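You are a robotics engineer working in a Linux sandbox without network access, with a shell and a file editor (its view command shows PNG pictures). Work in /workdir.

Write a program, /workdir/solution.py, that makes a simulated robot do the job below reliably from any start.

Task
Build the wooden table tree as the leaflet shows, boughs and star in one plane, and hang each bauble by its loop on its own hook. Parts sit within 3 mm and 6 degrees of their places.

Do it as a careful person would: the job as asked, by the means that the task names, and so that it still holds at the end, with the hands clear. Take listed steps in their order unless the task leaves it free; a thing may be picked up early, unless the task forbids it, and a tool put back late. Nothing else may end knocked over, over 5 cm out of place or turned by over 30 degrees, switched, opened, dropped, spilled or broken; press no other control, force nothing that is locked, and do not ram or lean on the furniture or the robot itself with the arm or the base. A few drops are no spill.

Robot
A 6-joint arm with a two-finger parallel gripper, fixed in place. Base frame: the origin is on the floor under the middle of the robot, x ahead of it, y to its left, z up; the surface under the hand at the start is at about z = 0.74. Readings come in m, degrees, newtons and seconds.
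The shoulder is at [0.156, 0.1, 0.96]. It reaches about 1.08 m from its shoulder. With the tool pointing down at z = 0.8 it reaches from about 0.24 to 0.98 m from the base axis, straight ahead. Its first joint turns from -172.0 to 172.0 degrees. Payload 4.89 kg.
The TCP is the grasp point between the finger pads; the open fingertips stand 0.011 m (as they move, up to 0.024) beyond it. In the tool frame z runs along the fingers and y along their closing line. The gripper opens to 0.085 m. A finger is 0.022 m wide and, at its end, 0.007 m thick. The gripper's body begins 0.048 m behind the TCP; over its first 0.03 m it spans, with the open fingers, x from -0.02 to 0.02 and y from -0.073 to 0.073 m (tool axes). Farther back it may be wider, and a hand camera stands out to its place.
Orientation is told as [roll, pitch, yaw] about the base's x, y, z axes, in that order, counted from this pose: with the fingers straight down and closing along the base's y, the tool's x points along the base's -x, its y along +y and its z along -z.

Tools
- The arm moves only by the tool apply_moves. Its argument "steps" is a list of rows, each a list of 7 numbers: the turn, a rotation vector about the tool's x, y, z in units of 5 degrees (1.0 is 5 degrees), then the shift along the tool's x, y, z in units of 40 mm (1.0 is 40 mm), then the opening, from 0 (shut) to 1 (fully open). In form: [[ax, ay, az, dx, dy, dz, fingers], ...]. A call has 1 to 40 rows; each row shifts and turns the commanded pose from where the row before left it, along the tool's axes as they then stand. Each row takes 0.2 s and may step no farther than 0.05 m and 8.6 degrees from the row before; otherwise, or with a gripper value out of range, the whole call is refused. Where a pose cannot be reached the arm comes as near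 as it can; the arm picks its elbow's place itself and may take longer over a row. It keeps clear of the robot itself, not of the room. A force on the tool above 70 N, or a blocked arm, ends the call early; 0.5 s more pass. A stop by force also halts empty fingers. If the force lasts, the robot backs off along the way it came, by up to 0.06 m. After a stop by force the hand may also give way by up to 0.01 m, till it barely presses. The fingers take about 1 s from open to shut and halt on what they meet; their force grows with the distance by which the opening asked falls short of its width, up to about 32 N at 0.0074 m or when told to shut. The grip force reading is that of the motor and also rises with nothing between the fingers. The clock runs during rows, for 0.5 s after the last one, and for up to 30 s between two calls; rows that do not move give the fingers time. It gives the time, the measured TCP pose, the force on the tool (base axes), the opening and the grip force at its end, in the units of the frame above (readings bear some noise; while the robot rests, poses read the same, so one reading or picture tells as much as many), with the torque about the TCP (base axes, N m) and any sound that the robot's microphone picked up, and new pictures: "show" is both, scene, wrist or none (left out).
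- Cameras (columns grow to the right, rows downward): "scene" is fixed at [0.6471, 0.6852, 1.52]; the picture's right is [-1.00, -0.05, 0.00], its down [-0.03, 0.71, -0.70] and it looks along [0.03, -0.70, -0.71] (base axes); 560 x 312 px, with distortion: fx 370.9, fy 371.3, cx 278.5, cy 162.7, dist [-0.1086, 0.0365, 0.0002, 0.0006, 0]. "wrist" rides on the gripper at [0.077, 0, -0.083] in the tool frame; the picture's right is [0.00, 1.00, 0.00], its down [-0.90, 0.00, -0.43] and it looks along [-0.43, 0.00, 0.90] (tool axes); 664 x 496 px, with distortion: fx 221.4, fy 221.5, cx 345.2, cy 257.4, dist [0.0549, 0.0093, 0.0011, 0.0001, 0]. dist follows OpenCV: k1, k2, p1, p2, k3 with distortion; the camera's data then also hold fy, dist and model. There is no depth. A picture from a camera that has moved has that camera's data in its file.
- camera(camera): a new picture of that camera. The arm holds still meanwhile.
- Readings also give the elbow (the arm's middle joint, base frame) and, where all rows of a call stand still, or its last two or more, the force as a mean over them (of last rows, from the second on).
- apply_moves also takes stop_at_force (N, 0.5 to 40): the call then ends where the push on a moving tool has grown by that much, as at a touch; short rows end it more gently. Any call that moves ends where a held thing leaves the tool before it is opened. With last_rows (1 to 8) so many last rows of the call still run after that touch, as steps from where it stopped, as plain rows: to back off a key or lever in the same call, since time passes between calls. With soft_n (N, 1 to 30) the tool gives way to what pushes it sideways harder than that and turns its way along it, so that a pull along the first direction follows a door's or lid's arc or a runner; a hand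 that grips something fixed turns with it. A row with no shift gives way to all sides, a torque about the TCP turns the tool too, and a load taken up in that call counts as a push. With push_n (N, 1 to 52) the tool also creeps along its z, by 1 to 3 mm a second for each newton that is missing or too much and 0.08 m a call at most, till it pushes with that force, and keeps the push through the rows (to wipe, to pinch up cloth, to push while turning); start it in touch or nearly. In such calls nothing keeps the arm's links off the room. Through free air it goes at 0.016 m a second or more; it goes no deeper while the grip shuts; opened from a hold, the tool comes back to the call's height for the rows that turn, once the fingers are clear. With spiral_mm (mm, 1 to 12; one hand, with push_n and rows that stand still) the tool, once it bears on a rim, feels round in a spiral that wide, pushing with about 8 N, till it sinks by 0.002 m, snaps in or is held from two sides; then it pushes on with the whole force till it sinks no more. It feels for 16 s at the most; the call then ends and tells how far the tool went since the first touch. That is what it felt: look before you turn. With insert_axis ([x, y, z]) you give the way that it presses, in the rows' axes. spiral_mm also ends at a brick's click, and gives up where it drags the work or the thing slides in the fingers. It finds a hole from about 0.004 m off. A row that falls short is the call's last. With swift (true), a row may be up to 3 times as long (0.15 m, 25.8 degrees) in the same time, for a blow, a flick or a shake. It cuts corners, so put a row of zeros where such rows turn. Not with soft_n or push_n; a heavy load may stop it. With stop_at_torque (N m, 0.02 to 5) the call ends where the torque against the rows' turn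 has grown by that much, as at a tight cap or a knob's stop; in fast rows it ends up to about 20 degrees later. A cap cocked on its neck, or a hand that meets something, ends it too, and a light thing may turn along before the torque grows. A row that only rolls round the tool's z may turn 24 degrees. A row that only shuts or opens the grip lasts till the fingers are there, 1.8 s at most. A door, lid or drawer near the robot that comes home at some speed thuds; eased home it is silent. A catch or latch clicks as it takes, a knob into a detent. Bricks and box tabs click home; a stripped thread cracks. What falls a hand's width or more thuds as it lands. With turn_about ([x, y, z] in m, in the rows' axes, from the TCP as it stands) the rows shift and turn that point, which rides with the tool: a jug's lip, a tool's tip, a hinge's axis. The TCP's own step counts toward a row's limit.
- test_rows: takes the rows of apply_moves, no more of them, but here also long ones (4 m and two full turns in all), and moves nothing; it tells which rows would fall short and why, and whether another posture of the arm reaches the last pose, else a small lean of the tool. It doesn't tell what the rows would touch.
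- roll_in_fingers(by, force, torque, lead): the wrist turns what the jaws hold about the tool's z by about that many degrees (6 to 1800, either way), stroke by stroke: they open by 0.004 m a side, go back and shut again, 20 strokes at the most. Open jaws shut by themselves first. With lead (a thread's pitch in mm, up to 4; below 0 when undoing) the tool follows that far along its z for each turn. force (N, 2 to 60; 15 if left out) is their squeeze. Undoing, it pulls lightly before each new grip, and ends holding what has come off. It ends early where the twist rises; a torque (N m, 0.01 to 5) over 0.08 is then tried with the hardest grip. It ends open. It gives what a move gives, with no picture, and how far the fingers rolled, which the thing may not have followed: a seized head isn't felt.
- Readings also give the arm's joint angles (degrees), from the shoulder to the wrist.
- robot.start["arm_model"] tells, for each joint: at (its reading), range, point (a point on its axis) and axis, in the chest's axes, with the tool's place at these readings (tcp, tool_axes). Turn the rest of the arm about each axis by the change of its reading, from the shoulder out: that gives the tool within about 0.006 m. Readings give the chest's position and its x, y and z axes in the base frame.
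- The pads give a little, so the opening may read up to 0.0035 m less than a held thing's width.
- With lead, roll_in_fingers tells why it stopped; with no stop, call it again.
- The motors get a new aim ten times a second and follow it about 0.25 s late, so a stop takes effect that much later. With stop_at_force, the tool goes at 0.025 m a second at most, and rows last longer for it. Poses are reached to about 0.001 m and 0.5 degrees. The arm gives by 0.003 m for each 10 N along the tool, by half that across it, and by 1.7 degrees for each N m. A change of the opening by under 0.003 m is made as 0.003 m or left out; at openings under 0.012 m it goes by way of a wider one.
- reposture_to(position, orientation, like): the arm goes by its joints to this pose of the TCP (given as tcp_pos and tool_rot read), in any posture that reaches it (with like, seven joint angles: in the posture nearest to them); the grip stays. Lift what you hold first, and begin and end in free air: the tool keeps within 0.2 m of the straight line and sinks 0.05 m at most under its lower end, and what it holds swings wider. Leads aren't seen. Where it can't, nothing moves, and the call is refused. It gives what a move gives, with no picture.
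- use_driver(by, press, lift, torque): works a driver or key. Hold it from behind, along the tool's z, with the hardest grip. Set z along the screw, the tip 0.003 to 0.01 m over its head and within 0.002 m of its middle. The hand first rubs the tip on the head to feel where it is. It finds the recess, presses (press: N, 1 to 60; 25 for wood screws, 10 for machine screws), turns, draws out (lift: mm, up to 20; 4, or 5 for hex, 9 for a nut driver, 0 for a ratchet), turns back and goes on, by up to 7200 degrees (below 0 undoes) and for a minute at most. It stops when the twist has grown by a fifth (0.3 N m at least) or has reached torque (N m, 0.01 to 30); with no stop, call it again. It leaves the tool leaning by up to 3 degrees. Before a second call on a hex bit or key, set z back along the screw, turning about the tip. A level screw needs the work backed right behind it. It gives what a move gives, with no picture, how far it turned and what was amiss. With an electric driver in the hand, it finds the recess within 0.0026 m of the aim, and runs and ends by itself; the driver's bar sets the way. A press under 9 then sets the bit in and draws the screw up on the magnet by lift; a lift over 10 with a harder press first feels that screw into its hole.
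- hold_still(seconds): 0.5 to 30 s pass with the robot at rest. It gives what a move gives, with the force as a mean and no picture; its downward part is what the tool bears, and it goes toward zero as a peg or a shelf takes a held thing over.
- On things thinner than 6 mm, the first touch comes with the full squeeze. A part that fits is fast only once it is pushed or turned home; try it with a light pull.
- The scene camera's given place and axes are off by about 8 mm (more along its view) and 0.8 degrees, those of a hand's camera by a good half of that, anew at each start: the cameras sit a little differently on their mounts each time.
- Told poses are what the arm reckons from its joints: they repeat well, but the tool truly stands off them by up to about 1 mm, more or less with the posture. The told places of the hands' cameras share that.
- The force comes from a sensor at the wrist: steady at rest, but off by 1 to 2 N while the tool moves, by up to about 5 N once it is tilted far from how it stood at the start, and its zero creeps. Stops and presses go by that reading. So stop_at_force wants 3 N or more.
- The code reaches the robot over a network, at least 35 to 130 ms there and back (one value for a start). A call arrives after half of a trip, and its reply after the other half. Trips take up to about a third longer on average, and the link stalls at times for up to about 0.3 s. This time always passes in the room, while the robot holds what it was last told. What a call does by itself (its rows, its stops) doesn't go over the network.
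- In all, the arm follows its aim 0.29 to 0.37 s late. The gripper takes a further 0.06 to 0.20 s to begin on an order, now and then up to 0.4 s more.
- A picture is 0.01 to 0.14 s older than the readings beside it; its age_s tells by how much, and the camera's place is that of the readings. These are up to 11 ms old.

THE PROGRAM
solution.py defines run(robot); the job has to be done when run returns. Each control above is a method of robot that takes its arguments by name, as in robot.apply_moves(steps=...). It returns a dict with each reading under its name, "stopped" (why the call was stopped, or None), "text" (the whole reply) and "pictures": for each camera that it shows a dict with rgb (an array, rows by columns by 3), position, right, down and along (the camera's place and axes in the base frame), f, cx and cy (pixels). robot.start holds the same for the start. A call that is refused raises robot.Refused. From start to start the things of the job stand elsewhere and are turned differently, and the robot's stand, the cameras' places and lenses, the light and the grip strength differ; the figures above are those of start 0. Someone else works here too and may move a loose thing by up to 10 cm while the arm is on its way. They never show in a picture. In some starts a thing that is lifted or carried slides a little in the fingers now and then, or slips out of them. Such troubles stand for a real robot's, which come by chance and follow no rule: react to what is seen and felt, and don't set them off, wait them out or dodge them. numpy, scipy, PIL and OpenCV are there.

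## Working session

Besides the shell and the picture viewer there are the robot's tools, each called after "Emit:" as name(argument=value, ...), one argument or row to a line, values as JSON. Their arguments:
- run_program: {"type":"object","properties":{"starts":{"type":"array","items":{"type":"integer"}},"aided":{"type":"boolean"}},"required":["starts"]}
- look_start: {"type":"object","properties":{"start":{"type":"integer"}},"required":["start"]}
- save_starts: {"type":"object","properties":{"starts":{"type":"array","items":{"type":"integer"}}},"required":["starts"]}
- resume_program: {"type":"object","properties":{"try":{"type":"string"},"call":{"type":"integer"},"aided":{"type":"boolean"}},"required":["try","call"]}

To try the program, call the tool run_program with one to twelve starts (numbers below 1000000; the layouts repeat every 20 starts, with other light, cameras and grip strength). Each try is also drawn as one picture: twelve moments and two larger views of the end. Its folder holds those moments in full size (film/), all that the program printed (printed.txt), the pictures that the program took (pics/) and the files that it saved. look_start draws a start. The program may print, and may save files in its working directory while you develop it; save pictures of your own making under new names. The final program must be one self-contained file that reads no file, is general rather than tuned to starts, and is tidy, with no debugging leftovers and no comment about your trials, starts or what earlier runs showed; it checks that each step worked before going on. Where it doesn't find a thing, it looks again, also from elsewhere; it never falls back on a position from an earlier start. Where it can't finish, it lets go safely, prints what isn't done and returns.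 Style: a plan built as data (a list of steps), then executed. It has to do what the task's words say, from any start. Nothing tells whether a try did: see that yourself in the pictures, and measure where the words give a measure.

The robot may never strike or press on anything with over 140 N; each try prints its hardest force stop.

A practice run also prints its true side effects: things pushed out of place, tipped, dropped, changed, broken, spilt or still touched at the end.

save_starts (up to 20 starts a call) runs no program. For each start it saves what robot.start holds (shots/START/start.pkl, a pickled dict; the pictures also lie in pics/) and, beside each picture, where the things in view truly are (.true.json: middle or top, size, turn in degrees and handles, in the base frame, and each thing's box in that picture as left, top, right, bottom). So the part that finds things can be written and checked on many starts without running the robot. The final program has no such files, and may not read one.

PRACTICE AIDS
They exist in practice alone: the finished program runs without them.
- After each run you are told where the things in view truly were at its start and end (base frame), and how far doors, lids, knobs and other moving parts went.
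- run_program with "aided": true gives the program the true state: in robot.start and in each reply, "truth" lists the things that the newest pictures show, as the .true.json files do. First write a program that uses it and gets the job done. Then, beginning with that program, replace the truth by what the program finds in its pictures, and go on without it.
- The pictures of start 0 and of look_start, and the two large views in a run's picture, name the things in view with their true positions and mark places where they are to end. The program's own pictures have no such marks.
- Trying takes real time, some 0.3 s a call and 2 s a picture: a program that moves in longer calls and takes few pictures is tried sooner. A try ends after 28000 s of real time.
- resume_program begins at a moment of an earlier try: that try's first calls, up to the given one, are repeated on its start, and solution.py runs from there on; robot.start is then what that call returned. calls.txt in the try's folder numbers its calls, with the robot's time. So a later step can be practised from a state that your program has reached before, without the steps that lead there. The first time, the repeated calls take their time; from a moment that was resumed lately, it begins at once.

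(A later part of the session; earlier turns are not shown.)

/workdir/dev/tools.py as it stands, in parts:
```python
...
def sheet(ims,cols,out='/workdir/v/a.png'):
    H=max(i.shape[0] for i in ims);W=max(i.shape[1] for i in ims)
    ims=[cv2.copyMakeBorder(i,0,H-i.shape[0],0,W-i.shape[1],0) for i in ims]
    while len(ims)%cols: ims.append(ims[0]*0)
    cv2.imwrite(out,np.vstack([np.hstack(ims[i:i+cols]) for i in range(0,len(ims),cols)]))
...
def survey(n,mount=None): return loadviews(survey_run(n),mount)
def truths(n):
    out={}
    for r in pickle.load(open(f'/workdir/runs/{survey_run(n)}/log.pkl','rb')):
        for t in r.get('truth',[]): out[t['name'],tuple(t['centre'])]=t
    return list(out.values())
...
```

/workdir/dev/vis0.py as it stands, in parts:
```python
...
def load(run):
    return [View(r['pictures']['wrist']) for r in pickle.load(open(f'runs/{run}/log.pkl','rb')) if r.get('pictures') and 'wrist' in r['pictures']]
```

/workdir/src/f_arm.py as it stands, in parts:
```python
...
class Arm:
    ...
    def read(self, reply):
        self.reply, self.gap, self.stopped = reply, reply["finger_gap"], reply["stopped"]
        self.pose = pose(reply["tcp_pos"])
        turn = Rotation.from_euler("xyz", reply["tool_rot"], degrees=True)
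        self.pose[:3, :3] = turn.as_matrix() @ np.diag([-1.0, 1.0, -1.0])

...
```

```bash
cd /workdir && cat src/e_room.py src/f_arm.py src/g_plan.py
```

```text
# ---------------------------------------------------------------- where the arm can go

SHOULDER = np.array([0.06, 0.0, 0.96])  # on the first joint's axis
UPPER_ARM, FOREARM, SIDE_STEP, WRIST_LINK, HAND_LENGTH = 0.425, 0.392, 0.134, 0.1, 0.242
JOINT_LOW = np.array([-165, -90, 14, -60, 25, -168])
JOINT_HIGH = np.array([165, 108, 152, 266, 155, 168])
LINK_SIZES = np.array([(62, 62, 260), (52, 60, 52), (52, 52, 70)]) * MM
CLUTTER = 0.11  # how high the things stand that the job has no use for
ROOMY = 0.03  # gaps wider than this are not worked out


def posture(poses):
    """For each tool pose: the joint angles, and the poses of the forearm and the two wrist housings."""
    x, y, z, place = np.moveaxis(poses[:, :3], 2, 0)
    wrist = place - HAND_LENGTH * z - SHOULDER
    swing = np.arctan2(wrist[:, 1], wrist[:, 0]) - np.arcsin(np.minimum(SIDE_STEP / norm(wrist[:, :2]), 1))
    out = np.c_[np.cos(swing), np.sin(swing), 0 * swing]
    side = np.cross(Z, out)
    link = unit(np.cross(z, side))
    end = wrist - WRIST_LINK * link - SIDE_STEP * side
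    bend = np.arccos(np.clip((norm(end) ** 2 - UPPER_ARM ** 2 - FOREARM ** 2) / (2 * UPPER_ARM * FOREARM), -1, 1))
    lift = (np.arctan2(np.sum(end * out, 1), end[:, 2])
            - np.arctan2(FOREARM * np.sin(bend), UPPER_ARM + FOREARM * np.cos(bend)))
    elbow = UPPER_ARM * (np.sin(lift)[:, None] * out + np.cos(lift)[:, None] * Z)
    joints = np.c_[swing, lift, bend, lift + bend - np.arctan2(-link[:, 2], np.sum(link * out, 1)),
                   np.arccos(np.sum(z * side, 1)), np.arctan2(np.sum(y * link, 1), -np.sum(x * link, 1))]
    links = np.tile(np.eye(4), (len(poses), 3, 1, 1))
    for i, (middle, along) in enumerate((((elbow + end) / 2, unit(end - elbow)),
                                         (end + 0.09 * side, link), (end + SIDE_STEP * side, link))):
        links[:, i, :3] = np.stack([np.cross(side, along), side, along, SHOULDER + middle], 2)
    return np.degrees(joints), links


def separation(A, a, B, b):
    """A lower bound for the gaps between pairs of boxes with these poses and half sizes."""
    u, v = A[:, :3, :3], B[:, :3, :3]
    rows_u, rows_v = u.swapaxes(1, 2), v.swapaxes(1, 2)
    crossed = np.cross(rows_u[:, :, None], rows_v[:, None]).reshape(-1, 9, 3)
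    axes = np.concatenate([rows_u, rows_v, unit(crossed)], 1)
    between_middles = np.abs(axes @ (A - B)[:, :3, 3:])
    return (between_middles - np.abs(axes @ u) @ a[..., None] - np.abs(axes @ v) @ b[..., None]).max((1, 2))


class Room:
    """Tells how near the arm, the hand and its load come to a list of (shape, pose) pairs."""

    def __init__(self, things):
        self.boxes = np.array([T @ box for shape, T in things for box, _ in shape.bulk])
        self.sizes = np.array([size for shape, _ in things for _, size in shape.bulk])

    def gaps(self, poses, gap, load=None):
        """The narrowest gap at each tool pose; below zero where the arm cannot take it."""
        poses = np.array(poses)
        joints, links = posture(poses)
        bulk = hand_shape(round(gap, 3)).bulk + ([(load[1] @ box, size) for box, size in load[0].bulk] if load else [])
        boxes = np.concatenate([links, poses[:, None] @ np.array([box for box, _ in bulk])], 1)
        sizes = np.r_[LINK_SIZES, [size for _, size in bulk]]
        offsets = np.einsum("pmoi,oij->pmoj", boxes[:, :, None, :3, 3] - self.boxes[:, :3, 3], self.boxes[:, :3, :3])
        rough = norm(np.maximum(np.abs(offsets) - self.sizes, 0)) - norm(sizes)[:, None]
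        p, m, o = np.nonzero(rough < ROOMY)
        gaps = np.full(len(poses), ROOMY)
        np.minimum.at(gaps, p, separation(boxes[p, m], sizes[m], self.boxes[o], self.sizes[o]))
        gaps[np.any((joints < JOINT_LOW) | (joints > JOINT_HIGH), 1)] = -1
        return gaps


def line(A, B, stride=0.02, turn=6.0):
    """Poses from A straight to B, turning the way round that the wrist allows."""
    joints, _ = posture(np.array([A, B]))
    swivel = np.diff(joints[:, 0] - joints[:, 5])[0]
    distance, angle = apart(A, B)
    swivel *= angle > 45 or abs(swivel) > 180
    rest = turn_of(upright((0, 0, 0), -swivel) @ B @ inverse(A))
    count = max(1, math.ceil(max(distance / stride, (abs(swivel) + norm(rest)) / turn)))
    shares = np.arange(1, count + 1)[:, None] / count
    poses = np.tile(A, (count, 1, 1))
    turns = Rotation.from_rotvec(shares * swivel * Z, degrees=True) * Rotation.from_rotvec(shares * rest, degrees=True)
    poses[:, :3, :3] = turns.as_matrix() @ A[:3, :3]
    poses[:, :3, 3] += shares * (B - A)[:3, 3]
    return poses


def path(*stops, stride=0.02):
    return np.concatenate([stops[:1]] + [line(A, B, stride) for A, B in zip(stops, stops[1:])])


def route(things, start, goal, gap, load):
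    """The stops of the shortest clear way between two tool poses, or None.

    Low down it only rises from the start and sinks to the goal, since not all on the table is known.
    """
    room, lofty = Room(things), Room(things + [(TABLETOP, pose((0, 0, TABLE + CLUTTER)))])
    nodes, columns = [start, goal], [0, 1]
    for column, end in enumerate((start, goal)):
        outward = (end[:3, 3] - SHOULDER) * (1, 1, 0)
        for base in (end, end @ pose((0, 0, -0.06)), shifted(end, -0.5 * max(norm(outward) - 0.5, 0.1) * unit(outward)),
                     shifted(end, 0.55 * unit(outward) - outward)):
            for z in [base[2, 3]] + [z for z in (0.91, 0.96, 1.03, 1.1, 1.17) if z > base[2, 3] + 0.02]:
                nodes.append(shifted(base, (z - base[2, 3]) * Z))
                columns.append(column if norm((base - end)[:2, 3]) < 0.07 else 2)
    gaps = room.gaps(nodes, gap, load)
    if min(gaps[:2]) < -0.5:
        return None

    def clear(i, j):
        poses = line(nodes[i], nodes[j])
        need = np.min([np.full(len(poses), 0.02)] + [
            gaps[k] - MM + 0.1 * np.maximum(norm((poses - nodes[k])[:, :3, 3]) - 0.06, 0) for k in (0, 1)], 0)
        distance, angle = apart(nodes[i], nodes[j])
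        low = columns[i] == columns[j] < 2 or (distance < 0.12 and angle < 20 and j == 1)
        return np.all((room if low else lofty).gaps(poses, gap, load) >= need)

    queue, reached = [(0.0, 0.0, [0])], set()
    while queue:
        _, length, way = heapq.heappop(queue)
        if way[-1] in reached or (len(way) > 1 and not clear(*way[-2:])):
            continue
        if way[-1] == 1:
            return [nodes[i] for i in way[1:]]
        reached.add(way[-1])
        for i in np.flatnonzero(gaps > min(*gaps[:2], 0.003) - MM):
            further = length + 0.03 + norm((nodes[i] - nodes[way[-1]])[:3, 3])
            heapq.heappush(queue, (further + norm((nodes[i] - goal)[:3, 3]), further, way + [i]))
    return None


# ---------------------------------------------------------------- moving

FULLY_OPEN = 0.085


class Arm:
    """The robot's calls, in terms of poses."""

    def __init__(self, robot):
        self.robot, self.mount, self.opening = robot, np.eye(4), FULLY_OPEN
        self.read(robot.start)

    def read(self, reply):
        self.reply, self.gap, self.stopped = reply, reply["finger_gap"], reply["stopped"]
        self.pose = pose(reply["tcp_pos"])
        turn = Rotation.from_euler("xyz", reply["tool_rot"], degrees=True)
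        self.pose[:3, :3] = turn.as_matrix() @ np.diag([-1.0, 1.0, -1.0])

    def move(self, *stops, stride=0.04, rest=0, show=None, **options):
        """Goes straight from stop to stop, then rests for some rows; tells whether nothing stopped it."""
        poses = [self.pose]
        for stop in stops:
            poses += [poses[-1]] * (len(poses) > 1) + list(line(poses[-1], stop, stride, turn=8.0))
        poses += [poses[-1]] * rest
        steps = [inverse(A) @ B for A, B in zip(poses, poses[1:])]
        rows = [[*(turn_of(step) / 5).tolist(), *(step[:3, 3] / 0.04).tolist(), self.opening / FULLY_OPEN]
                for step in steps]
        for first in range(0, len(rows), 40):
            if show and first + 40 >= len(rows):
                options["show"] = show
            self.read(self.robot.apply_moves(steps=rows[first:first + 40], **options))
            if self.stopped:
                return False
        return True

    def look(self, *stops, stride=0.04):
        if not self.move(*stops, stride=stride, rest=3, show="wrist"):
            raise Trouble(self.stopped)
        return View(self.reply["pictures"]["wrist"], self.mount, self.pose, self.gap)

    def fingers(self, opening):
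        self.opening = opening
        self.move(rest=2)


# ---------------------------------------------------------------- the plan

BOUGH_HALVES = {"long bough": 112, "medium bough": 80, "short bough": 48}
BAUBLE_BOUGHS = {"red": "long bough", "silver": "medium bough", "blue": "short bough"}
HANGING = HOOK[1][1] * MM + 1.9 * MM - LOOP_RADIUS - LOOP_HEIGHT  # a hung ball's height over its bough's underside

KINDS = {
    "foot": Kind(FOOT, "dark", (FOOT_HEIGHT,), (0.018, 0.018), (0, 45), 90, merit=1.45),
    "trunk": Kind(TRUNK, "brown", (0.035, 0.055, 0.085, 0.115, 0.145), (0.014, 0.014), (0, 30, 60), 90, 0.016, 1.1),
    "star": Kind(STAR, "gold", (0.04, 0.05), (0.04, 0.014), (0, -25, 25), 180, 0.014, 1.25),
    **{name: Kind(bough_shape(half, hole), "green", (0.017,), (2 * half * MM, BOUGH_WIDTH), width=BOUGH_WIDTH)
       for (name, half), hole in zip(BOUGH_HALVES.items(), (16.8, 12.8, 8.8))},
    **{f"{colour} bauble {number}": Kind(BAUBLE, colour, (0.0,), (0.022, 0.022), (0, 60, 120), 180, 0.028, 1.0)
       for colour in BAUBLE_BOUGHS for number in (1, 2)},
}


@dataclasses.dataclass(frozen=True)
class Step:
    """Bring a part to a place in the frame of what takes it."""
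    action: str
    part: str
    onto: str
    place: tuple
    rims: tuple = ()  # the heights on the way down at which it has to find its way in


PLAN = [
    Step("seat", "trunk", "foot", (0, 0, FOOT_FLOOR), (FOOT_HEIGHT,)),
    Step("seat", "long bough", "trunk", (0, 0, 82 * MM), (TRUNK_HEIGHT, 146 * MM)),
    Step("seat", "medium bough", "trunk", (0, 0, 146 * MM), (TRUNK_HEIGHT, 210 * MM)),
    Step("seat", "short bough", "trunk", (0, 0, 210 * MM), (TRUNK_HEIGHT,)),
    Step("seat", "star", "trunk", (0, 0, 210 * MM + BOUGH_HEIGHT), (TRUNK_HEIGHT,)),
] + [
    Step("hang", f"{colour} bauble {number}", bough, (side * (BOUGH_HALVES[bough] + HOOK[1][0]) * MM, 0, HANGING))
    for colour, bough in BAUBLE_BOUGHS.items() for number, side in ((1, 1), (2, -1))
]


def grips(kind):
    """The ways to hold a part, as (cost, tool pose in the part's frame); the fingers close along its y."""
    tip = finger_reach(kind.width)
    if kind.shape is TRUNK:
        return [((lean - 48) / 15, tool_pose((0, 0, 0.115), 0, lean)) for lean in (48, 56, 64)]
    if kind.shape is STAR:
        return [(abs(lean - 25) / 20, tool_pose((0, 0, 0.056), 0, lean)) for lean in (0, 12, 25, 37, 48)]
    ways = []
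    for lean in range(10, 56, 5):
        sine, cosine = math.sin(math.radians(lean)), math.cos(math.radians(lean))
        if kind.shape is BAUBLE:
            inset = (BALL_RADIUS - BALL_SUNK - 1.5 * MM) / (sine + cosine)
            ways.append((abs(lean - 28) / 15, tool_pose((0, 0, 0), 0, lean) @ pose((inset - 11 * MM, 0, inset - tip))))
        else:
            height = 2.5 * MM + tip * cosine + 11 * MM * sine
            ways += [(abs(lean - 28) / 25 + (back / 0.04) ** 2, tool_pose((-back - tip * sine, 0, height), 0, lean))
                     for back in np.arange(0, 0.6 * kind.patch[0] / 2, 0.008)]
    return ways


def attitudes(step):
    """The ways a part may come to its place, as (cost, pose in the frame of what takes it)."""
    if step.action == "seat":
        return [(0.0, upright(step.place, yaw)) for yaw in range(0, 360, KINDS[step.part].period)]
    facing = upright(step.place, 180 * (step.place[0] > 0)) @ pose(LOOP_HEIGHT * Z)
    return [((yaw / 16) ** 2 + (pitch / 14) ** 2 + (roll / 18) ** 2,
             facing @ pose(turn=yaw * Z) @ pose(turn=roll * X) @ pose(turn=pitch * Y) @ pose(-LOOP_HEIGHT * Z))
            for yaw in (0, -12, 12, -24, 24, -35, 35) for pitch in (0, -10, 10, -20, 20) for roll in (0, -15, 15, -30, 30)]


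def lead_in(step, attitude):
    """The part's poses from in front of its place into it, in the frame of what takes it."""
    if step.action == "seat":
        return [shifted(attitude, (step.rims[0] + 0.02 - step.place[2]) * Z), attitude]
    out = np.sign(step.place[0]) * X
    run, rise = (np.array(HOOK[2]) - HOOK[1]) * MM
    threaded = shifted(attitude, (LOOP_RADIUS - 1.9 * MM) * Z)
    at_tip = shifted(threaded, run * out + rise * Z)
    return [shifted(at_tip, 0.02 * out + 2 * MM * Z), at_tip, threaded, shifted(attitude, MM * Z)]


def hover(grasp, kind):
    """Where the open hand waits before it closes in on a part."""
    return grasp @ pose((0, 0, -0.06)) if kind.shape is TRUNK else shifted(grasp, 0.05 * Z)


def backed_off(tool):
    return tool @ pose((0, 0, -0.06))


def opening_for(kind):
    return kind.width + (0.014 if kind.shape is BAUBLE else 0.02)


def best_way(step, things, stances, holds):
    """The cheapest (cost, stance, grip, attitude) that is clear from the pick-up to the retreat, or None.

    things maps names to (shape, pose); stances are the poses that the part may be taken to stand in, or None if held.
    """
    kind, frame = KINDS[step.part], things[step.onto][1]
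    others = {name: thing for name, thing in things.items() if name != step.part}
    room = Room(list(others.values()))
    beside = Room([thing for name, thing in others.items() if name not in (step.onto, "foot", "holder", "short bough")
                   or name == "short bough" and step.part not in ("star", "blue bauble 1", "blue bauble 2")])
    opening = opening_for(kind)

    @functools.cache
    def can_take(i, j):
        grasp, load = stances[i] @ holds[j][1], (kind.shape, inverse(holds[j][1]))
        return (room.gaps(path(hover(grasp, kind), grasp), opening).min() > MM / 2
                and beside.gaps(path(shifted(grasp, 0.01 * Z), shifted(grasp, 0.05 * Z)), kind.width, load).min() > MM)

    @functools.cache
    def can_bring(j, k):
        grip = holds[j][1]
        way = path(*[frame @ T @ grip for T in lead_in(step, arrivals[k][1])])
        return (room.gaps(path(way[-1], backed_off(way[-1])), opening).min() > MM
                and room.gaps(way, kind.width).min() > MM
                and beside.gaps(way, kind.width, (kind.shape, inverse(grip))).min() > MM)

    arrivals = attitudes(step)
    for cost, j, k in sorted((hold[0] + arrival[0], j, k) for j, hold in enumerate(holds) for k, arrival in enumerate(arrivals)):
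        takes = [None] if stances is None else [stance for i, stance in enumerate(stances) if can_take(i, j)]
        if takes and can_bring(j, k):
            return cost, takes, holds[j][1], arrivals[k][1]
    return None
```

```bash
cd /workdir && cat dev/tools.py dev/harness.py dev/x4.py dev/t16.py dev/lay.py dev/t13.py dev/x_common.py dev/x2.py dev/x3.py dev/xb.sh dev/mont.py; ls runs; ls shots/0
```

```text
import sys,pickle,glob,os,json
sys.path.insert(0,'/workdir/dev')
for f in sorted(glob.glob('/workdir/src/*.py')): exec(compile(open(f).read(),f,'exec'),globals())
np.set_printoptions(precision=2,suppress=True,linewidth=180)
def tool_of(r):
    T=pose(r['tcp_pos']); T[:3,:3]=Rotation.from_euler('xyz',r['tool_rot'],degrees=True).as_matrix()@np.diag([-1.,1,-1]); return T
def loadviews(run,mount):
    return [View(r['pictures']['wrist'],mount,tool_of(r),r['finger_gap']) for r in pickle.load(open(f'/workdir/runs/{run}/log.pkl','rb')) if isinstance(r,dict) and r.get('pictures') and 'wrist' in r['pictures']]
def draw(view,items,sc=3,crop=True,pad=25,size=None,hand=False):
    im=np.ascontiguousarray(view.image.astype(np.uint8)[...,::-1]); im=(255*(im/255.)**0.8).astype(np.uint8)
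    im=cv2.resize(im,None,fx=sc,fy=sc,interpolation=cv2.INTER_CUBIC); allp=[]
    for shape,T in items:
        idx,px,n,w=marks_in_sight(view,shape.seen_from(carry(inverse(T),view.eye)),T); allp.append(px)
        for p in px: cv2.circle(im,tuple(np.round(((p+.5)*sc-.5)*16).astype(int)),16,(255,0,255),-1,cv2.LINE_AA,4)
    if hand:
        s,T=view.blockers[0]
        for c in s.corners:
            P=carry(T,c); P=np.concatenate([a+(b-a)*np.linspace(0,1,12)[:,None] for a in P for b in P]); P=P[(P-view.eye)@view.camera[:3,2]>0.01]
            cv2.polylines(im,[cv2.convexHull((view.project(P)*sc).astype(np.int32))],True,(0,255,255),1)
    if crop and allp and len(np.concatenate(allp)):
        p=np.concatenate(allp); c=(p.min(0)+p.max(0))/2; h=(p.max(0)-p.min(0)).max()/2+pad
        im=cv2.getRectSubPix(im,(int(2*h*sc),int(2*h*sc)),tuple(float(x) for x in c*sc))
    if size: im=cv2.resize(im,(size,int(size*im.shape[0]/im.shape[1])),interpolation=cv2.INTER_AREA)
    return im
def sheet(ims,cols,out='/workdir/v/a.png'):
    H=max(i.shape[0] for i in ims);W=max(i.shape[1] for i in ims)
    ims=[cv2.copyMakeBorder(i,0,H-i.shape[0],0,W-i.shape[1],0) for i in ims]
    while len(ims)%cols: ims.append(ims[0]*0)
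    cv2.imwrite(out,np.vstack([np.hstack(ims[i:i+cols]) for i in range(0,len(ims),cols)]))
def sp(T): return f"{np.round(T[:3,3]*1000,2)} yaw {yaw_of(T):.2f} up {np.round(np.degrees(T[:2,2]),2)}"
def survey_run(n): return [os.path.basename(p) for p in glob.glob(f'/workdir/runs/00[789]_start{n}')][0]
def survey(n,mount=None): return loadviews(survey_run(n),mount)
def truths(n):
    out={}
    for r in pickle.load(open(f'/workdir/runs/{survey_run(n)}/log.pkl','rb')):
        for t in r.get('truth',[]): out[t['name'],tuple(t['centre'])]=t
    return list(out.values())
def true_of(ts,name): return [t for t in ts if name in t['name']]

import pickle as _pickle
class _Spy:
    def __init__(s,robot): s._r=robot; s.log=[dict(robot.start,call='start')]; s.start=robot.start; s.Refused=robot.Refused; s.n=0
    def __getattr__(s,name):
        f=getattr(s._r,name)
        def call(**kw):
            r=f(**kw); s.n+=1
            s.log.append(dict(r,call=name,n=s.n,args={k:v for k,v in kw.items()})); return r
        return call
_run=run
def run(robot):
    spy=_Spy(robot); globals()['SPY']=spy
    try: _run(spy)
    finally: _pickle.dump(spy.log,open('log.pkl','wb'))
def run(robot):
    a=Arm(robot); sc=View(robot.start['pictures']['scene']); aim=sc.at_height([sc.middle],TABLE)[0]-SHOULDER
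    az=math.degrees(math.atan2(aim[1],aim[0])); at=lambda p,z:np.r_[p[:2],z]
    a.opening=0.05
    a.look(shifted(a.pose,Z*(1.15-a.pose[2,3])),tool_pose(at(SHOULDER+0.47*heading(az),1.15),az,10))
    T={}
    def note():
        for t in a.reply['truth']: T[t['name']]=t
    note()
    F=np.array(T['round tree foot']['centre']); az=math.degrees(math.atan2(F[1],F[0]-0.06)); e,n=heading(az),heading(az+90)
    for o,s,z,yaw,lean in ((-0.03,-0.14,1.10,-50,10),(-0.08,0,1.12,25,25),(0.03,0.18,1.12,-30,15)):
        a.look(tool_pose(at(F+o*e+s*n,z),az+yaw,lean)); note()
    L=T['tree leaflet']; C=np.array(L['centre']); y=L['yaw']+90
    if heading(y)@(C-F)<0: y+=180
    e,n=heading(y),heading(y+90); C=C-0.03*e
    for o,s,z,yaw,lean in ((-0.10,0.13,1.08,0,0),(-0.10,-0.13,1.08,0,0),(-0.10,-0.12,1.07,65,20),(-0.14,0,1.07,0,30),(-0.10,0.12,1.07,-65,20),(-0.07,0,1.09,100,-10),(-0.07,0,1.09,-90,-10)):
        G=tool_pose(at(C+o*e+s*n,z),y+yaw,lean); j=posture(path(a.pose,G))[0]
        if np.any((j<JOINT_LOW)|(j>JOINT_HIGH)): print('skip',yaw,j[-1].round()); continue
        a.look(G); note()
    print(len(T),a.reply['time'])
exec(open('dev/tools.py').read())
import time
def world(n):
    ts=truths(n); g=lambda name,z,i=0:upright((*true_of(ts,name)[i]['centre'][:2],z),true_of(ts,name)[i]['yaw'])
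    W={'table':(TABLETOP,pose((0,0,TABLE))),'leaflet':(LEAFLET,g('leaflet',TABLE)@pose((0,-.0997,0))),'foot':(FOOT,g('foot',TABLE)),'board':(BOARD,g('board',TABLE)),'holder':(HOLDER,g('stepped',TABLE)),'trunk':(TRUNK,g('stepped',.745)),'star':(STAR,g('star',.766))}
    for b in BOUGH_HALVES: W[b]=(KINDS[b].shape,g(b.split()[0],TABLE))
    for c in BAUBLE_BOUGHS:
        for i in (0,1): W[f'{c} bauble {i+1}']=(BAUBLE,g('looped '+c,.776,i))
    return W
def lean(G): return round(180-tilt_of(G))
if __name__=='__main__':
  for n in range(int(sys.argv[1]),20,2):
    for plane in (0,90):
        W=world(n); out=f'{n:2d} {plane:2d} {wrap(yaw_of(W["foot"][1])+plane-yaw_of(W["leaflet"][1]),180):4.0f} '; t0=time.time()
        for s in PLAN:
            k=KINDS[s.part]; w=best_way(s,W,[W[s.part][1]@upright((0,0,0),y) for y in range(0,360,k.period)],grips(k))
            out+=(' --      ' if w is None else f'{w[0]:4.1f}({lean(w[2])}){len(w[1])}')
            W[s.part]=(k.shape,W[s.onto][1]@upright(s.place,plane if s.part=='trunk' else 0))
        print(out,round(time.time()-t0,1))
import json,glob,numpy as np,cv2
def truth(n):
    out={}
    for f in sorted(glob.glob(f'/workdir/shots/{n}/pics/*.true.json')):
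        t=json.load(open(f))
        for x in t['things']: out[(x['name'],tuple(x['centre']))]=x
    return list(out.values())
if __name__=='__main__':
    ims=[]
    for n in range(20):
        im=np.full((400,330,3),255,np.uint8); P=lambda p:(int(15+p[0]*250),int(200-p[1]*250))
        cv2.circle(im,P((0.06,0)),15,(0,0,0),1)
        for x in truth(n):
            c=np.array(x['centre'][:2]); a=np.radians(x['yaw']); u=np.array([np.cos(a),np.sin(a)]); v=np.array([-u[1],u[0]]); s=x['size']
            col=(0,140,0) if 'bough' in x['name'] else (0,0,255) if 'red' in x['name'] else (255,0,0) if 'blue' in x['name'] else (0,160,220) if 'star' in x['name'] else (90,90,90)
            if 'foot' in x['name']:
                cv2.circle(im,P(c),21,(0,90,160),1); cv2.line(im,P(c-u*.085),P(c+u*.085),(0,90,160)); cv2.line(im,P(c-v*.085),P(c+v*.085),(0,90,160))
            else: cv2.polylines(im,[np.array([P(c+i*u*s[0]/2+j*v*s[1]/2) for i,j in((1,1),(1,-1),(-1,-1),(-1,1))])],True,col,1)
        cv2.putText(im,str(n),(5,20),0,0.7,(0,0,0),2); cv2.rectangle(im,(0,0),(329,399),(200,200,200)); ims.append(im)
    cv2.imwrite('/workdir/v/a.png',np.vstack([np.hstack(ims[i:i+5]) for i in range(0,20,5)]))
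    for n in range(20): print(n,len(truth(n)),sorted({x['name'] for x in truth(n)}-{x['name'] for x in truth(0)}),sorted({x['name'] for x in truth(0)}-{x['name'] for x in truth(n)}))
exec(open('dev/tools.py').read())
import time
MP=pickle.load(open('dev/mounts.pkl','rb'))
K=[(Kind('foot',FOOT,'dark',(.036,),(.018,.018),(0,45)),.74),(Kind('trunk',TRUNK,'brown',(.035,.055,.085,.115,.145),(.014,.014),(0,30,60)),.745),
(Kind('long',bough_shape(112,16.8),'green',(.017,),(.224,.024)),.74),(Kind('medium',bough_shape(80,12.8),'green',(.017,),(.16,.024)),.74),(Kind('short',bough_shape(48,8.8),'green',(.017,),(.096,.024)),.74),(Kind('star',STAR,'gold',(.04,.05),(.04,.014),(0,-25,25)),.766)]+[(Kind(c,BAUBLE,c,(0,),(.022,.022),(0,60,120)),.776) for c in ('red','silver','blue')]
for n in range(int(sys.argv[1]),20,2):
    ts=truths(n); V=survey(n,MP[n][0])[1:5]; F=true_of(ts,'foot')[0]['centre']; line_=f'{n:2d}'; t0=time.time()
    for k,lev in K:
        name=k.name; S=find(k,V,F,0.55,lev,8); TT=[t for t in true_of(ts,name) if 'holder' not in t['name'] and 'capless' not in t['name']]; tr=[np.array(t['centre'][:2]) for t in TT]
        d=np.array([[norm(s[0].pose[:2,3]-t) for t in tr] for s in S]); good=d.min(1)<0.008
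        ye=max([abs(wrap(yaw_of(S[i][0].pose)-TT[0]['yaw'],90 if name in('foot','trunk') else 180)) for i in np.flatnonzero(good)] or [99])
        g=np.flatnonzero(good); b=np.flatnonzero(~good)
        f=lambda i:f'{S[i][0].support*100:.0f},{S[i][1]*100:.0f}'
        line_+=f"|{name[:3]} {f(g[:len(tr)][-1]) if len(g) else '-'}{'' if good[:len(tr)].all() else '!'}/{f(b[0]) if len(b) else ''} {d.min(0).max()*1000:.0f} {ye:.0f}"
    print(line_,round(time.time()-t0))
np.set_printoptions(precision=2,suppress=True,linewidth=180)
def sp(T): return f"{np.round(T[:3,3]*1000,2)} yaw {yaw_of(T):.2f} up {np.round(np.degrees(T[:2,2]),2)}"
MOUNT=pose(np.array([3.11,-2.02,-8.23])*MM,(-0.48,0.02,-0.04))
class A0:
    def __init__(s,robot):
        s.robot=robot; s.take(robot.start); s.grip=1.0 if s.gap>0.03 else 0.0; s.truth={}
    def take(s,r):
        s.r=r; s.pose=pose(r['tcp_pos']); s.pose[:3,:3]=Rotation.from_euler('xyz',r['tool_rot'],degrees=True).as_matrix()@np.diag([-1.,1,-1]); s.gap=r['finger_gap']
    def rows(s,goals,step,ang):
        out=[];T=s.pose
        for G in goals:
            d,a=apart(T,G); n=max(1,math.ceil(max(d/step,a/ang))); S=T
            for i in range(n):
                N=between(S,G,(i+1)/n); D=inverse(T)@N; out.append([float(v) for v in (*turn_of(D)/5,*D[:3,3]/0.04,s.grip)]); T=N
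        return out
    def go(s,*goals,step=0.04,ang=8,wait=0,say=False,**kw):
        rows=s.rows(goals,step,ang)+[[0,0,0,0,0,0,s.grip]]*wait
        while rows:
            k=dict(kw)
            if len(rows)>40: k.pop('show',None)
            s.take(s.robot.apply_moves(steps=rows[:40],**k)); rows=rows[40:]
            if s.r['stopped']: break
        if say or s.r['stopped']: s.say(goals[-1] if goals else s.pose)
    def say(s,G):
        r=s.r; extra={k:v for k,v in r.items() if k not in 'stopped text time tcp_pos tool_rot contact_force wrist_torque finger_gap finger_force elbow truth pictures'.split() and not k.startswith(('joint','chest'))}
        print(f"#{SPY.n} t={r['time']} at {s.pose[:3,3]*1000} err {(s.pose-G)[:3,3]*1000} {turn_of(s.pose@inverse(G))} F {r['contact_force']} T {r['wrist_torque']} gap {s.gap} {r['finger_force']} {r['stopped']} {extra}")
    def fine(s,G,tol=0.25e-3,tries=5):
        for i in range(tries):
            s.go(G,wait=1)
            if norm((s.pose-G)[:2,3])<tol: break
        s.say(G)
    def look(s,*goals,show='wrist'):
        s.go(*goals,wait=2,show=show); return View(s.r['pictures']['wrist'],MOUNT,s.pose,s.gap)
    def fingers(s,w,wait=2):
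        s.grip=w/0.085; s.go(wait=wait,say=True)
    def true(s,name):
        t=[t for t in s.r['truth'] if name in t['name']]
        return t
def rep(name,f): print(name,sp(f.pose),round(f.support,2),f.doubt); return f.pose
LONG,MEDIUM,SHORT=bough_shape(112,16.8),bough_shape(80,12.8),bough_shape(48,8.8)
def seat_exp(a,sh,P,grasp,seat,entry,T,block,yawto,width):
    G=P@grasp
    a.go(shifted(a.pose,Z*(1.1-a.pose[2,3])),shifted(G,Z*(1.0-G[2,3])))
    a.grip=(width+0.02)/0.085
    v=a.look(shifted(G,0.06*Z)); P=rep('lying',fit(sh,P,[v],(5,5,0,0,0,5))); G=P@grasp
    a.go(G,step=0.02); v2=a.look(); rep('close',fit(sh,P,[v2],(5,5,0,0,0,5))); P=rep('both',fit(sh,P,[v,v2],(5,5,0,0,0,5)))
    held=inverse(a.pose)@P; a.fingers(0); a.go(shifted(a.pose,0.05*Z),step=0.01); v=a.look()
    print('held   ',sp(a.pose@held)); Q=rep('in hand',fit(sh,a.pose@held,[v],(.3,2,.3,2,.3,2))); rep('in hand free',fit(sh,a.pose@held,[v],(3,3,3,2,2,2))); held=inverse(a.pose)@Q
    def at(z): return T@pose((0,0,z),(0,0,yawto))@inverse(held)
    a.go(shifted(a.pose,Z*(at(0.285)[2,3]-a.pose[2,3])))
    vs=[]
    for s in (0.055,-0.055):
        v=a.look(at(0.285)@pose((0,s,0))); vs.append(v.behind((sh,a.pose@held),*block))
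    T=rep('trunk',fit(TRUNK,T,vs,(3,3,0.3,1,1,1),pivot=(0,0,0.03))); print('  entry',carry(T,(0,0,entry))*1000)
    print('held   ',sp(a.pose@held)); rep('in hand',fit(sh,a.pose@held,[vs[-1].behind() if 0 else v],(.3,2,.3,2,.3,2)))
    a.go(at(0.272),wait=1); a.fine(at(0.272))
    if entry<0.26: a.go(at(entry+0.004),step=0.005,stop_at_force=4); a.fine(at(entry+0.004))
    v=a.look(); rep('trunk',fit(TRUNK,T,[v.behind((sh,a.pose@held),*block)],(3,3,0.3,1,1,1),pivot=(0,0,0.03)))
    a.go(at(seat-0.002),step=0.003,stop_at_force=4,say=True); z=(inverse(T)@a.pose@held)[:3,3]; print('rel',z*1000)
    if z[2]>entry-0.003:
        a.go(wait=3,push_n=8,spiral_mm=2,insert_axis=[float(x) for x in a.pose[:3,:3].T@-T[:3,2]],say=True); print('rel',(inverse(T)@a.pose@held)[:3,3]*1000)
    if z[2]>seat+0.001:
        a.go(shifted(a.pose,-Z*((inverse(T)@a.pose@held)[2,3]-seat+0.003)),step=0.003,stop_at_force=4,say=True); print('rel',(inverse(T)@a.pose@held)[:3,3]*1000)
    a.go(wait=3,say=True)
    P=a.pose@held; a.fingers(width+0.02)
    a.go(a.pose@pose((0,0,-0.06)),step=0.015); v=a.look().behind((TRUNK,T))
    print('left at',sp(P)); P=rep('placed',fit(sh,P,[v],(2,2,2,2,2,3)))
    a.go(a.pose@pose((0,0,-0.06)))
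    return T,P
def run(robot):
    a=A0(robot); a.grip=0
    F=upright((0.593,0.004,0.74),10); T=upright((0.593,0.004,0.746),10); H=(FOOT,F)
    a.go(wait=3,say=True)
    v=a.look().behind(H); rep('held',fit(TRUNK,T,[v],(3,3,0.3,2,2,2)))
    a.fingers(0.04); G=a.pose.copy(); e=heading(10); n=heading(100)
    v=a.look().behind(H); rep('free',fit(TRUNK,T,[v],(3,3,0.3,2,2,2)))
    a.go(shifted(G,-0.06*e+0.03*Z),step=0.02); a.fingers(0.085)
    def survey(T):
        vs=[a.look(tool_pose(np.r_[T[:2,3],z]-0.07*heading(y),y,45)).behind(H) for y,z in ((10,0.97),(55,0.95),(-35,0.95))]
        return rep('trunk',fit(TRUNK,T,vs,(3,3,1,2,2,3),pivot=(0,0,0.03)))
    T=survey(T)
    # is it fast? push the top sideways
    a.go(tool_pose(np.r_[T[:2,3],0.99]-0.07*e,10,45)); a.fingers(0.0)
    a.go(tool_pose(np.r_[T[:2,3],1.0]-0.035*e,10,45))
    for d in (0.028,0.026,0.024,0.022,0.020,0.018):
        a.go(tool_pose(np.r_[T[:2,3],1.0]-d*e,10,45),wait=4,step=0.002,say=True)
    a.go(tool_pose(np.r_[T[:2,3],1.0]-0.07*e,10,45)); a.fingers(0.085)
    T=survey(T)
def run(robot):
    a=A0(robot)
    F=upright((0.593,0.004,0.74),10); T=upright((0.5925,0.0048,0.746),10); block=[(FOOT,F)]
    for sh,P,t,off,seat,entry in ((LONG,upright((0.9075,0.206,TABLE),-32),30,0.02,0.082,0.146),(MEDIUM,upright((0.798,0.152,TABLE),-26),25,0.022,0.146,0.210),(SHORT,upright((0.7156,0.1014,TABLE),-49),20,0.006,0.210,0.266)):
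        T,P=seat_exp(a,sh,P,tool_pose((-off,0,0.029),0,t),seat,entry,T,block,-90,0.024); block.append((sh,P))
    T,P=seat_exp(a,STAR,upright((0.521,-0.2526,0.766),-133),tool_pose((0,0,0.052),0,25),0.246,0.266,T,block,-90,0.014)
    a.look(show='both')
#!/bin/bash
cd /workdir; cat src/*.py dev/$1 dev/harness.py > solution.py
import sys,cv2,numpy as np,glob
# usage: mont.py out cols scale rot files...
out,cols,sc,rot=sys.argv[1],int(sys.argv[2]),float(sys.argv[3]),int(sys.argv[4])
ims=[]
for f in sys.argv[5:]:
    crop=None
    if ':' in f: f,c=f.split(':'); crop=[int(x) for x in c.split(',')]
    im=cv2.imread(f)
    if crop: im=im[crop[1]:crop[3],crop[0]:crop[2]]
    if rot: im=cv2.rotate(im,cv2.ROTATE_180)
    im=cv2.resize(im,None,fx=sc,fy=sc,interpolation=cv2.INTER_CUBIC if sc>1 else cv2.INTER_AREA)
    cv2.putText(im,f.split('/')[-1][:-4],(3,14),0,0.5,(255,255,0),1)
    ims.append(im)
H=max(i.shape[0] for i in ims);W=max(i.shape[1] for i in ims)
ims=[cv2.copyMakeBorder(i,0,H-i.shape[0],0,W-i.shape[1],0) for i in ims]
while len(ims)%cols: ims.append(ims[0]*0)
cv2.imwrite(out,np.vstack([np.hstack(ims[i:i+cols]) for i in range(0,len(ims),cols)]))
002_start0
003_start0
004_start0
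005_start0
006_start0
007_start0
007_start1
007_start3
007_start4
008_start10
008_start11
008_start2
008_start5
008_start6
008_start7
008_start8
008_start9
009_start12
009_start13
009_start14
009_start15
009_start16
009_start17
009_start18
009_start19
pics
start.pkl
```

View /workdir/start0/pics/000_scene.png

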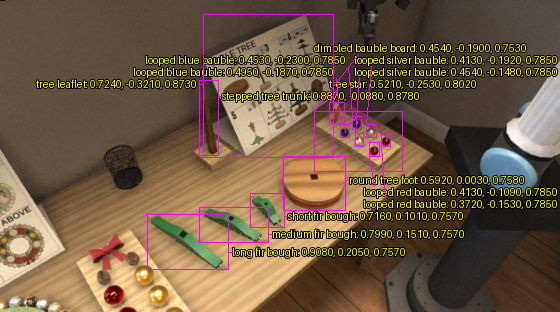

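```bash
cd /workdir && cat > dev/t17.py <<'E'
exec(open('dev/tools.py').read())
MP=pickle.load(open('dev/mounts.pkl','rb'))
n=int(sys.argv[1]); V=survey(n,MP[n][0])
sheet([cv2.resize(v.image.astype(np.uint8)[::-1,::-1,::-1],None,fx=.7,fy=.7,interpolation=cv2.INTER_AREA) for v in V[:9]],3)
for t in truths(n): print(t)
E
python3 dev/t17.py 0 | cut -c1-330; python3 - <<'E'
import pickle
r=pickle.load(open('/workdir/runs/007_start0/log.pkl','rb'))
print(r[1]['text']); print(r[1].keys())
E
```

```text
{'name': 'round tree foot', 'centre': [0.592, 0.003, 0.758], 'size': [0.17, 0.17, 0.036], 'yaw': 9.0, 'tilt': 0, 'foot_top_z': [0.74, 0.776]}
{'name': 'stepped tree trunk', 'centre': [0.887, -0.088, 0.878], 'size': [0.02, 0.02, 0.266], 'yaw': -131.0, 'tilt': 0, 'foot_top_z': [0.745, 1.011]}
{'name': 'tree star', 'centre': [0.521, -0.253, 0.802], 'size': [0.057, 0.014, 0.073], 'yaw': -133.0, 'tilt': 0, 'foot_top_z': [0.766, 0.839]}
{'name': 'long fir bough', 'centre': [0.908, 0.205, 0.757], 'size': [0.273, 0.024, 0.034], 'yaw': 148.0, 'tilt': 0, 'foot_top_z': [0.74, 0.774]}
{'name': 'looped red bauble', 'centre': [0.413, -0.109, 0.785], 'size': [0.028, 0.028, 0.047], 'yaw': -133.0, 'tilt': 0, 'foot_top_z': [0.762, 0.809]}
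{'name': 'looped red bauble', 'centre': [0.372, -0.153, 0.785], 'size': [0.028, 0.028, 0.047], 'yaw': -133.0, 'tilt': 0, 'foot_top_z': [0.762, 0.809]}
{'name': 'medium fir bough', 'centre': [0.799, 0.151, 0.757], 'size': [0.209, 0.024, 0.034], 'yaw': -26.0, 'tilt': 0, 'foot_top_z': [0.74, 0.774]}
{'name': 'looped silver bauble', 'centre': [0.454, -0.148, 0.785], 'size': [0.028, 0.028, 0.047], 'yaw': -133.0, 'tilt': 0, 'foot_top_z': [0.762, 0.809]}
{'name': 'looped silver bauble', 'centre': [0.413, -0.192, 0.785], 'size': [0.028, 0.028, 0.047], 'yaw': -133.0, 'tilt': 0, 'foot_top_z': [0.762, 0.809]}
{'name': 'short fir bough', 'centre': [0.716, 0.101, 0.757], 'size': [0.145, 0.024, 0.034], 'yaw': -49.0, 'tilt': 0, 'foot_top_z': [0.74, 0.774]}
{'name': 'looped blue bauble', 'centre': [0.495, -0.187, 0.785], 'size': [0.028, 0.028, 0.047], 'yaw': -133.0, 'tilt': 0, 'foot_top_z': [0.762, 0.809]}
{'name': 'looped blue bauble', 'centre': [0.453, -0.23, 0.785], 'size': [0.028, 0.028, 0.047], 'yaw': -133.0, 'tilt': 0, 'foot_top_z': [0.762, 0.809]}
{'name': 'dimpled bauble board', 'centre': [0.454, -0.19, 0.753], 'size': [0.116, 0.25, 0.026], 'yaw': -133.0, 'tilt': 0, 'foot_top_z': [0.74, 0.766]}
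{'name': 'tree leaflet', 'centre': [0.724, -0.321, 0.873], 'size': [0.42, 0.193, 0.265], 'yaw': -131.0, 'tilt': 0, 'foot_top_z': [0.74, 1.005]}
{'name': 'trunk holder block', 'centre': [0.887, -0.088, 0.755], 'size': [0.08, 0.08, 0.03], 'yaw': -131.0, 'tilt': 0, 'foot_top_z': [0.74, 0.77]}
time: 2.9
tcp_pos: [0.526, -0.0629, 1.1499]
tool_rot: [0.1, -9.8, -7.7]
contact_force: [-0.4, -0.5, 0.8]
mean force: [0.05, 0.07, 0.5]
wrist_torque: [0.06, -0.02, 0.01]
finger_gap: 0.0504
finger_force: 0.1
joint angles: [-25.9, -11.3, 0.0, 101.9, 100.0, 86.9, -18.0]
elbow: [-0.012, 0.0431, 1.377]
joints allow a turn about the tool's z of: [190.0, -150.0]
chest position: [0.0002, 0.0, 0.96]
chest axes: [[1.0, 0.0, 0.0], [0.0, 1.0, 0.0], [0.0, 0.0, 1.0]]
dict_keys(['stopped', 'text', 'time', 'tcp_pos', 'tool_rot', 'contact_force', 'mean force', 'wrist_torque', 'finger_gap', 'finger_force', 'joint angles', 'elbow', "joints allow a turn about the tool's z of", 'chest position', 'chest axes', 'truth', 'pictures', 'call', 'n', 'args'])
```

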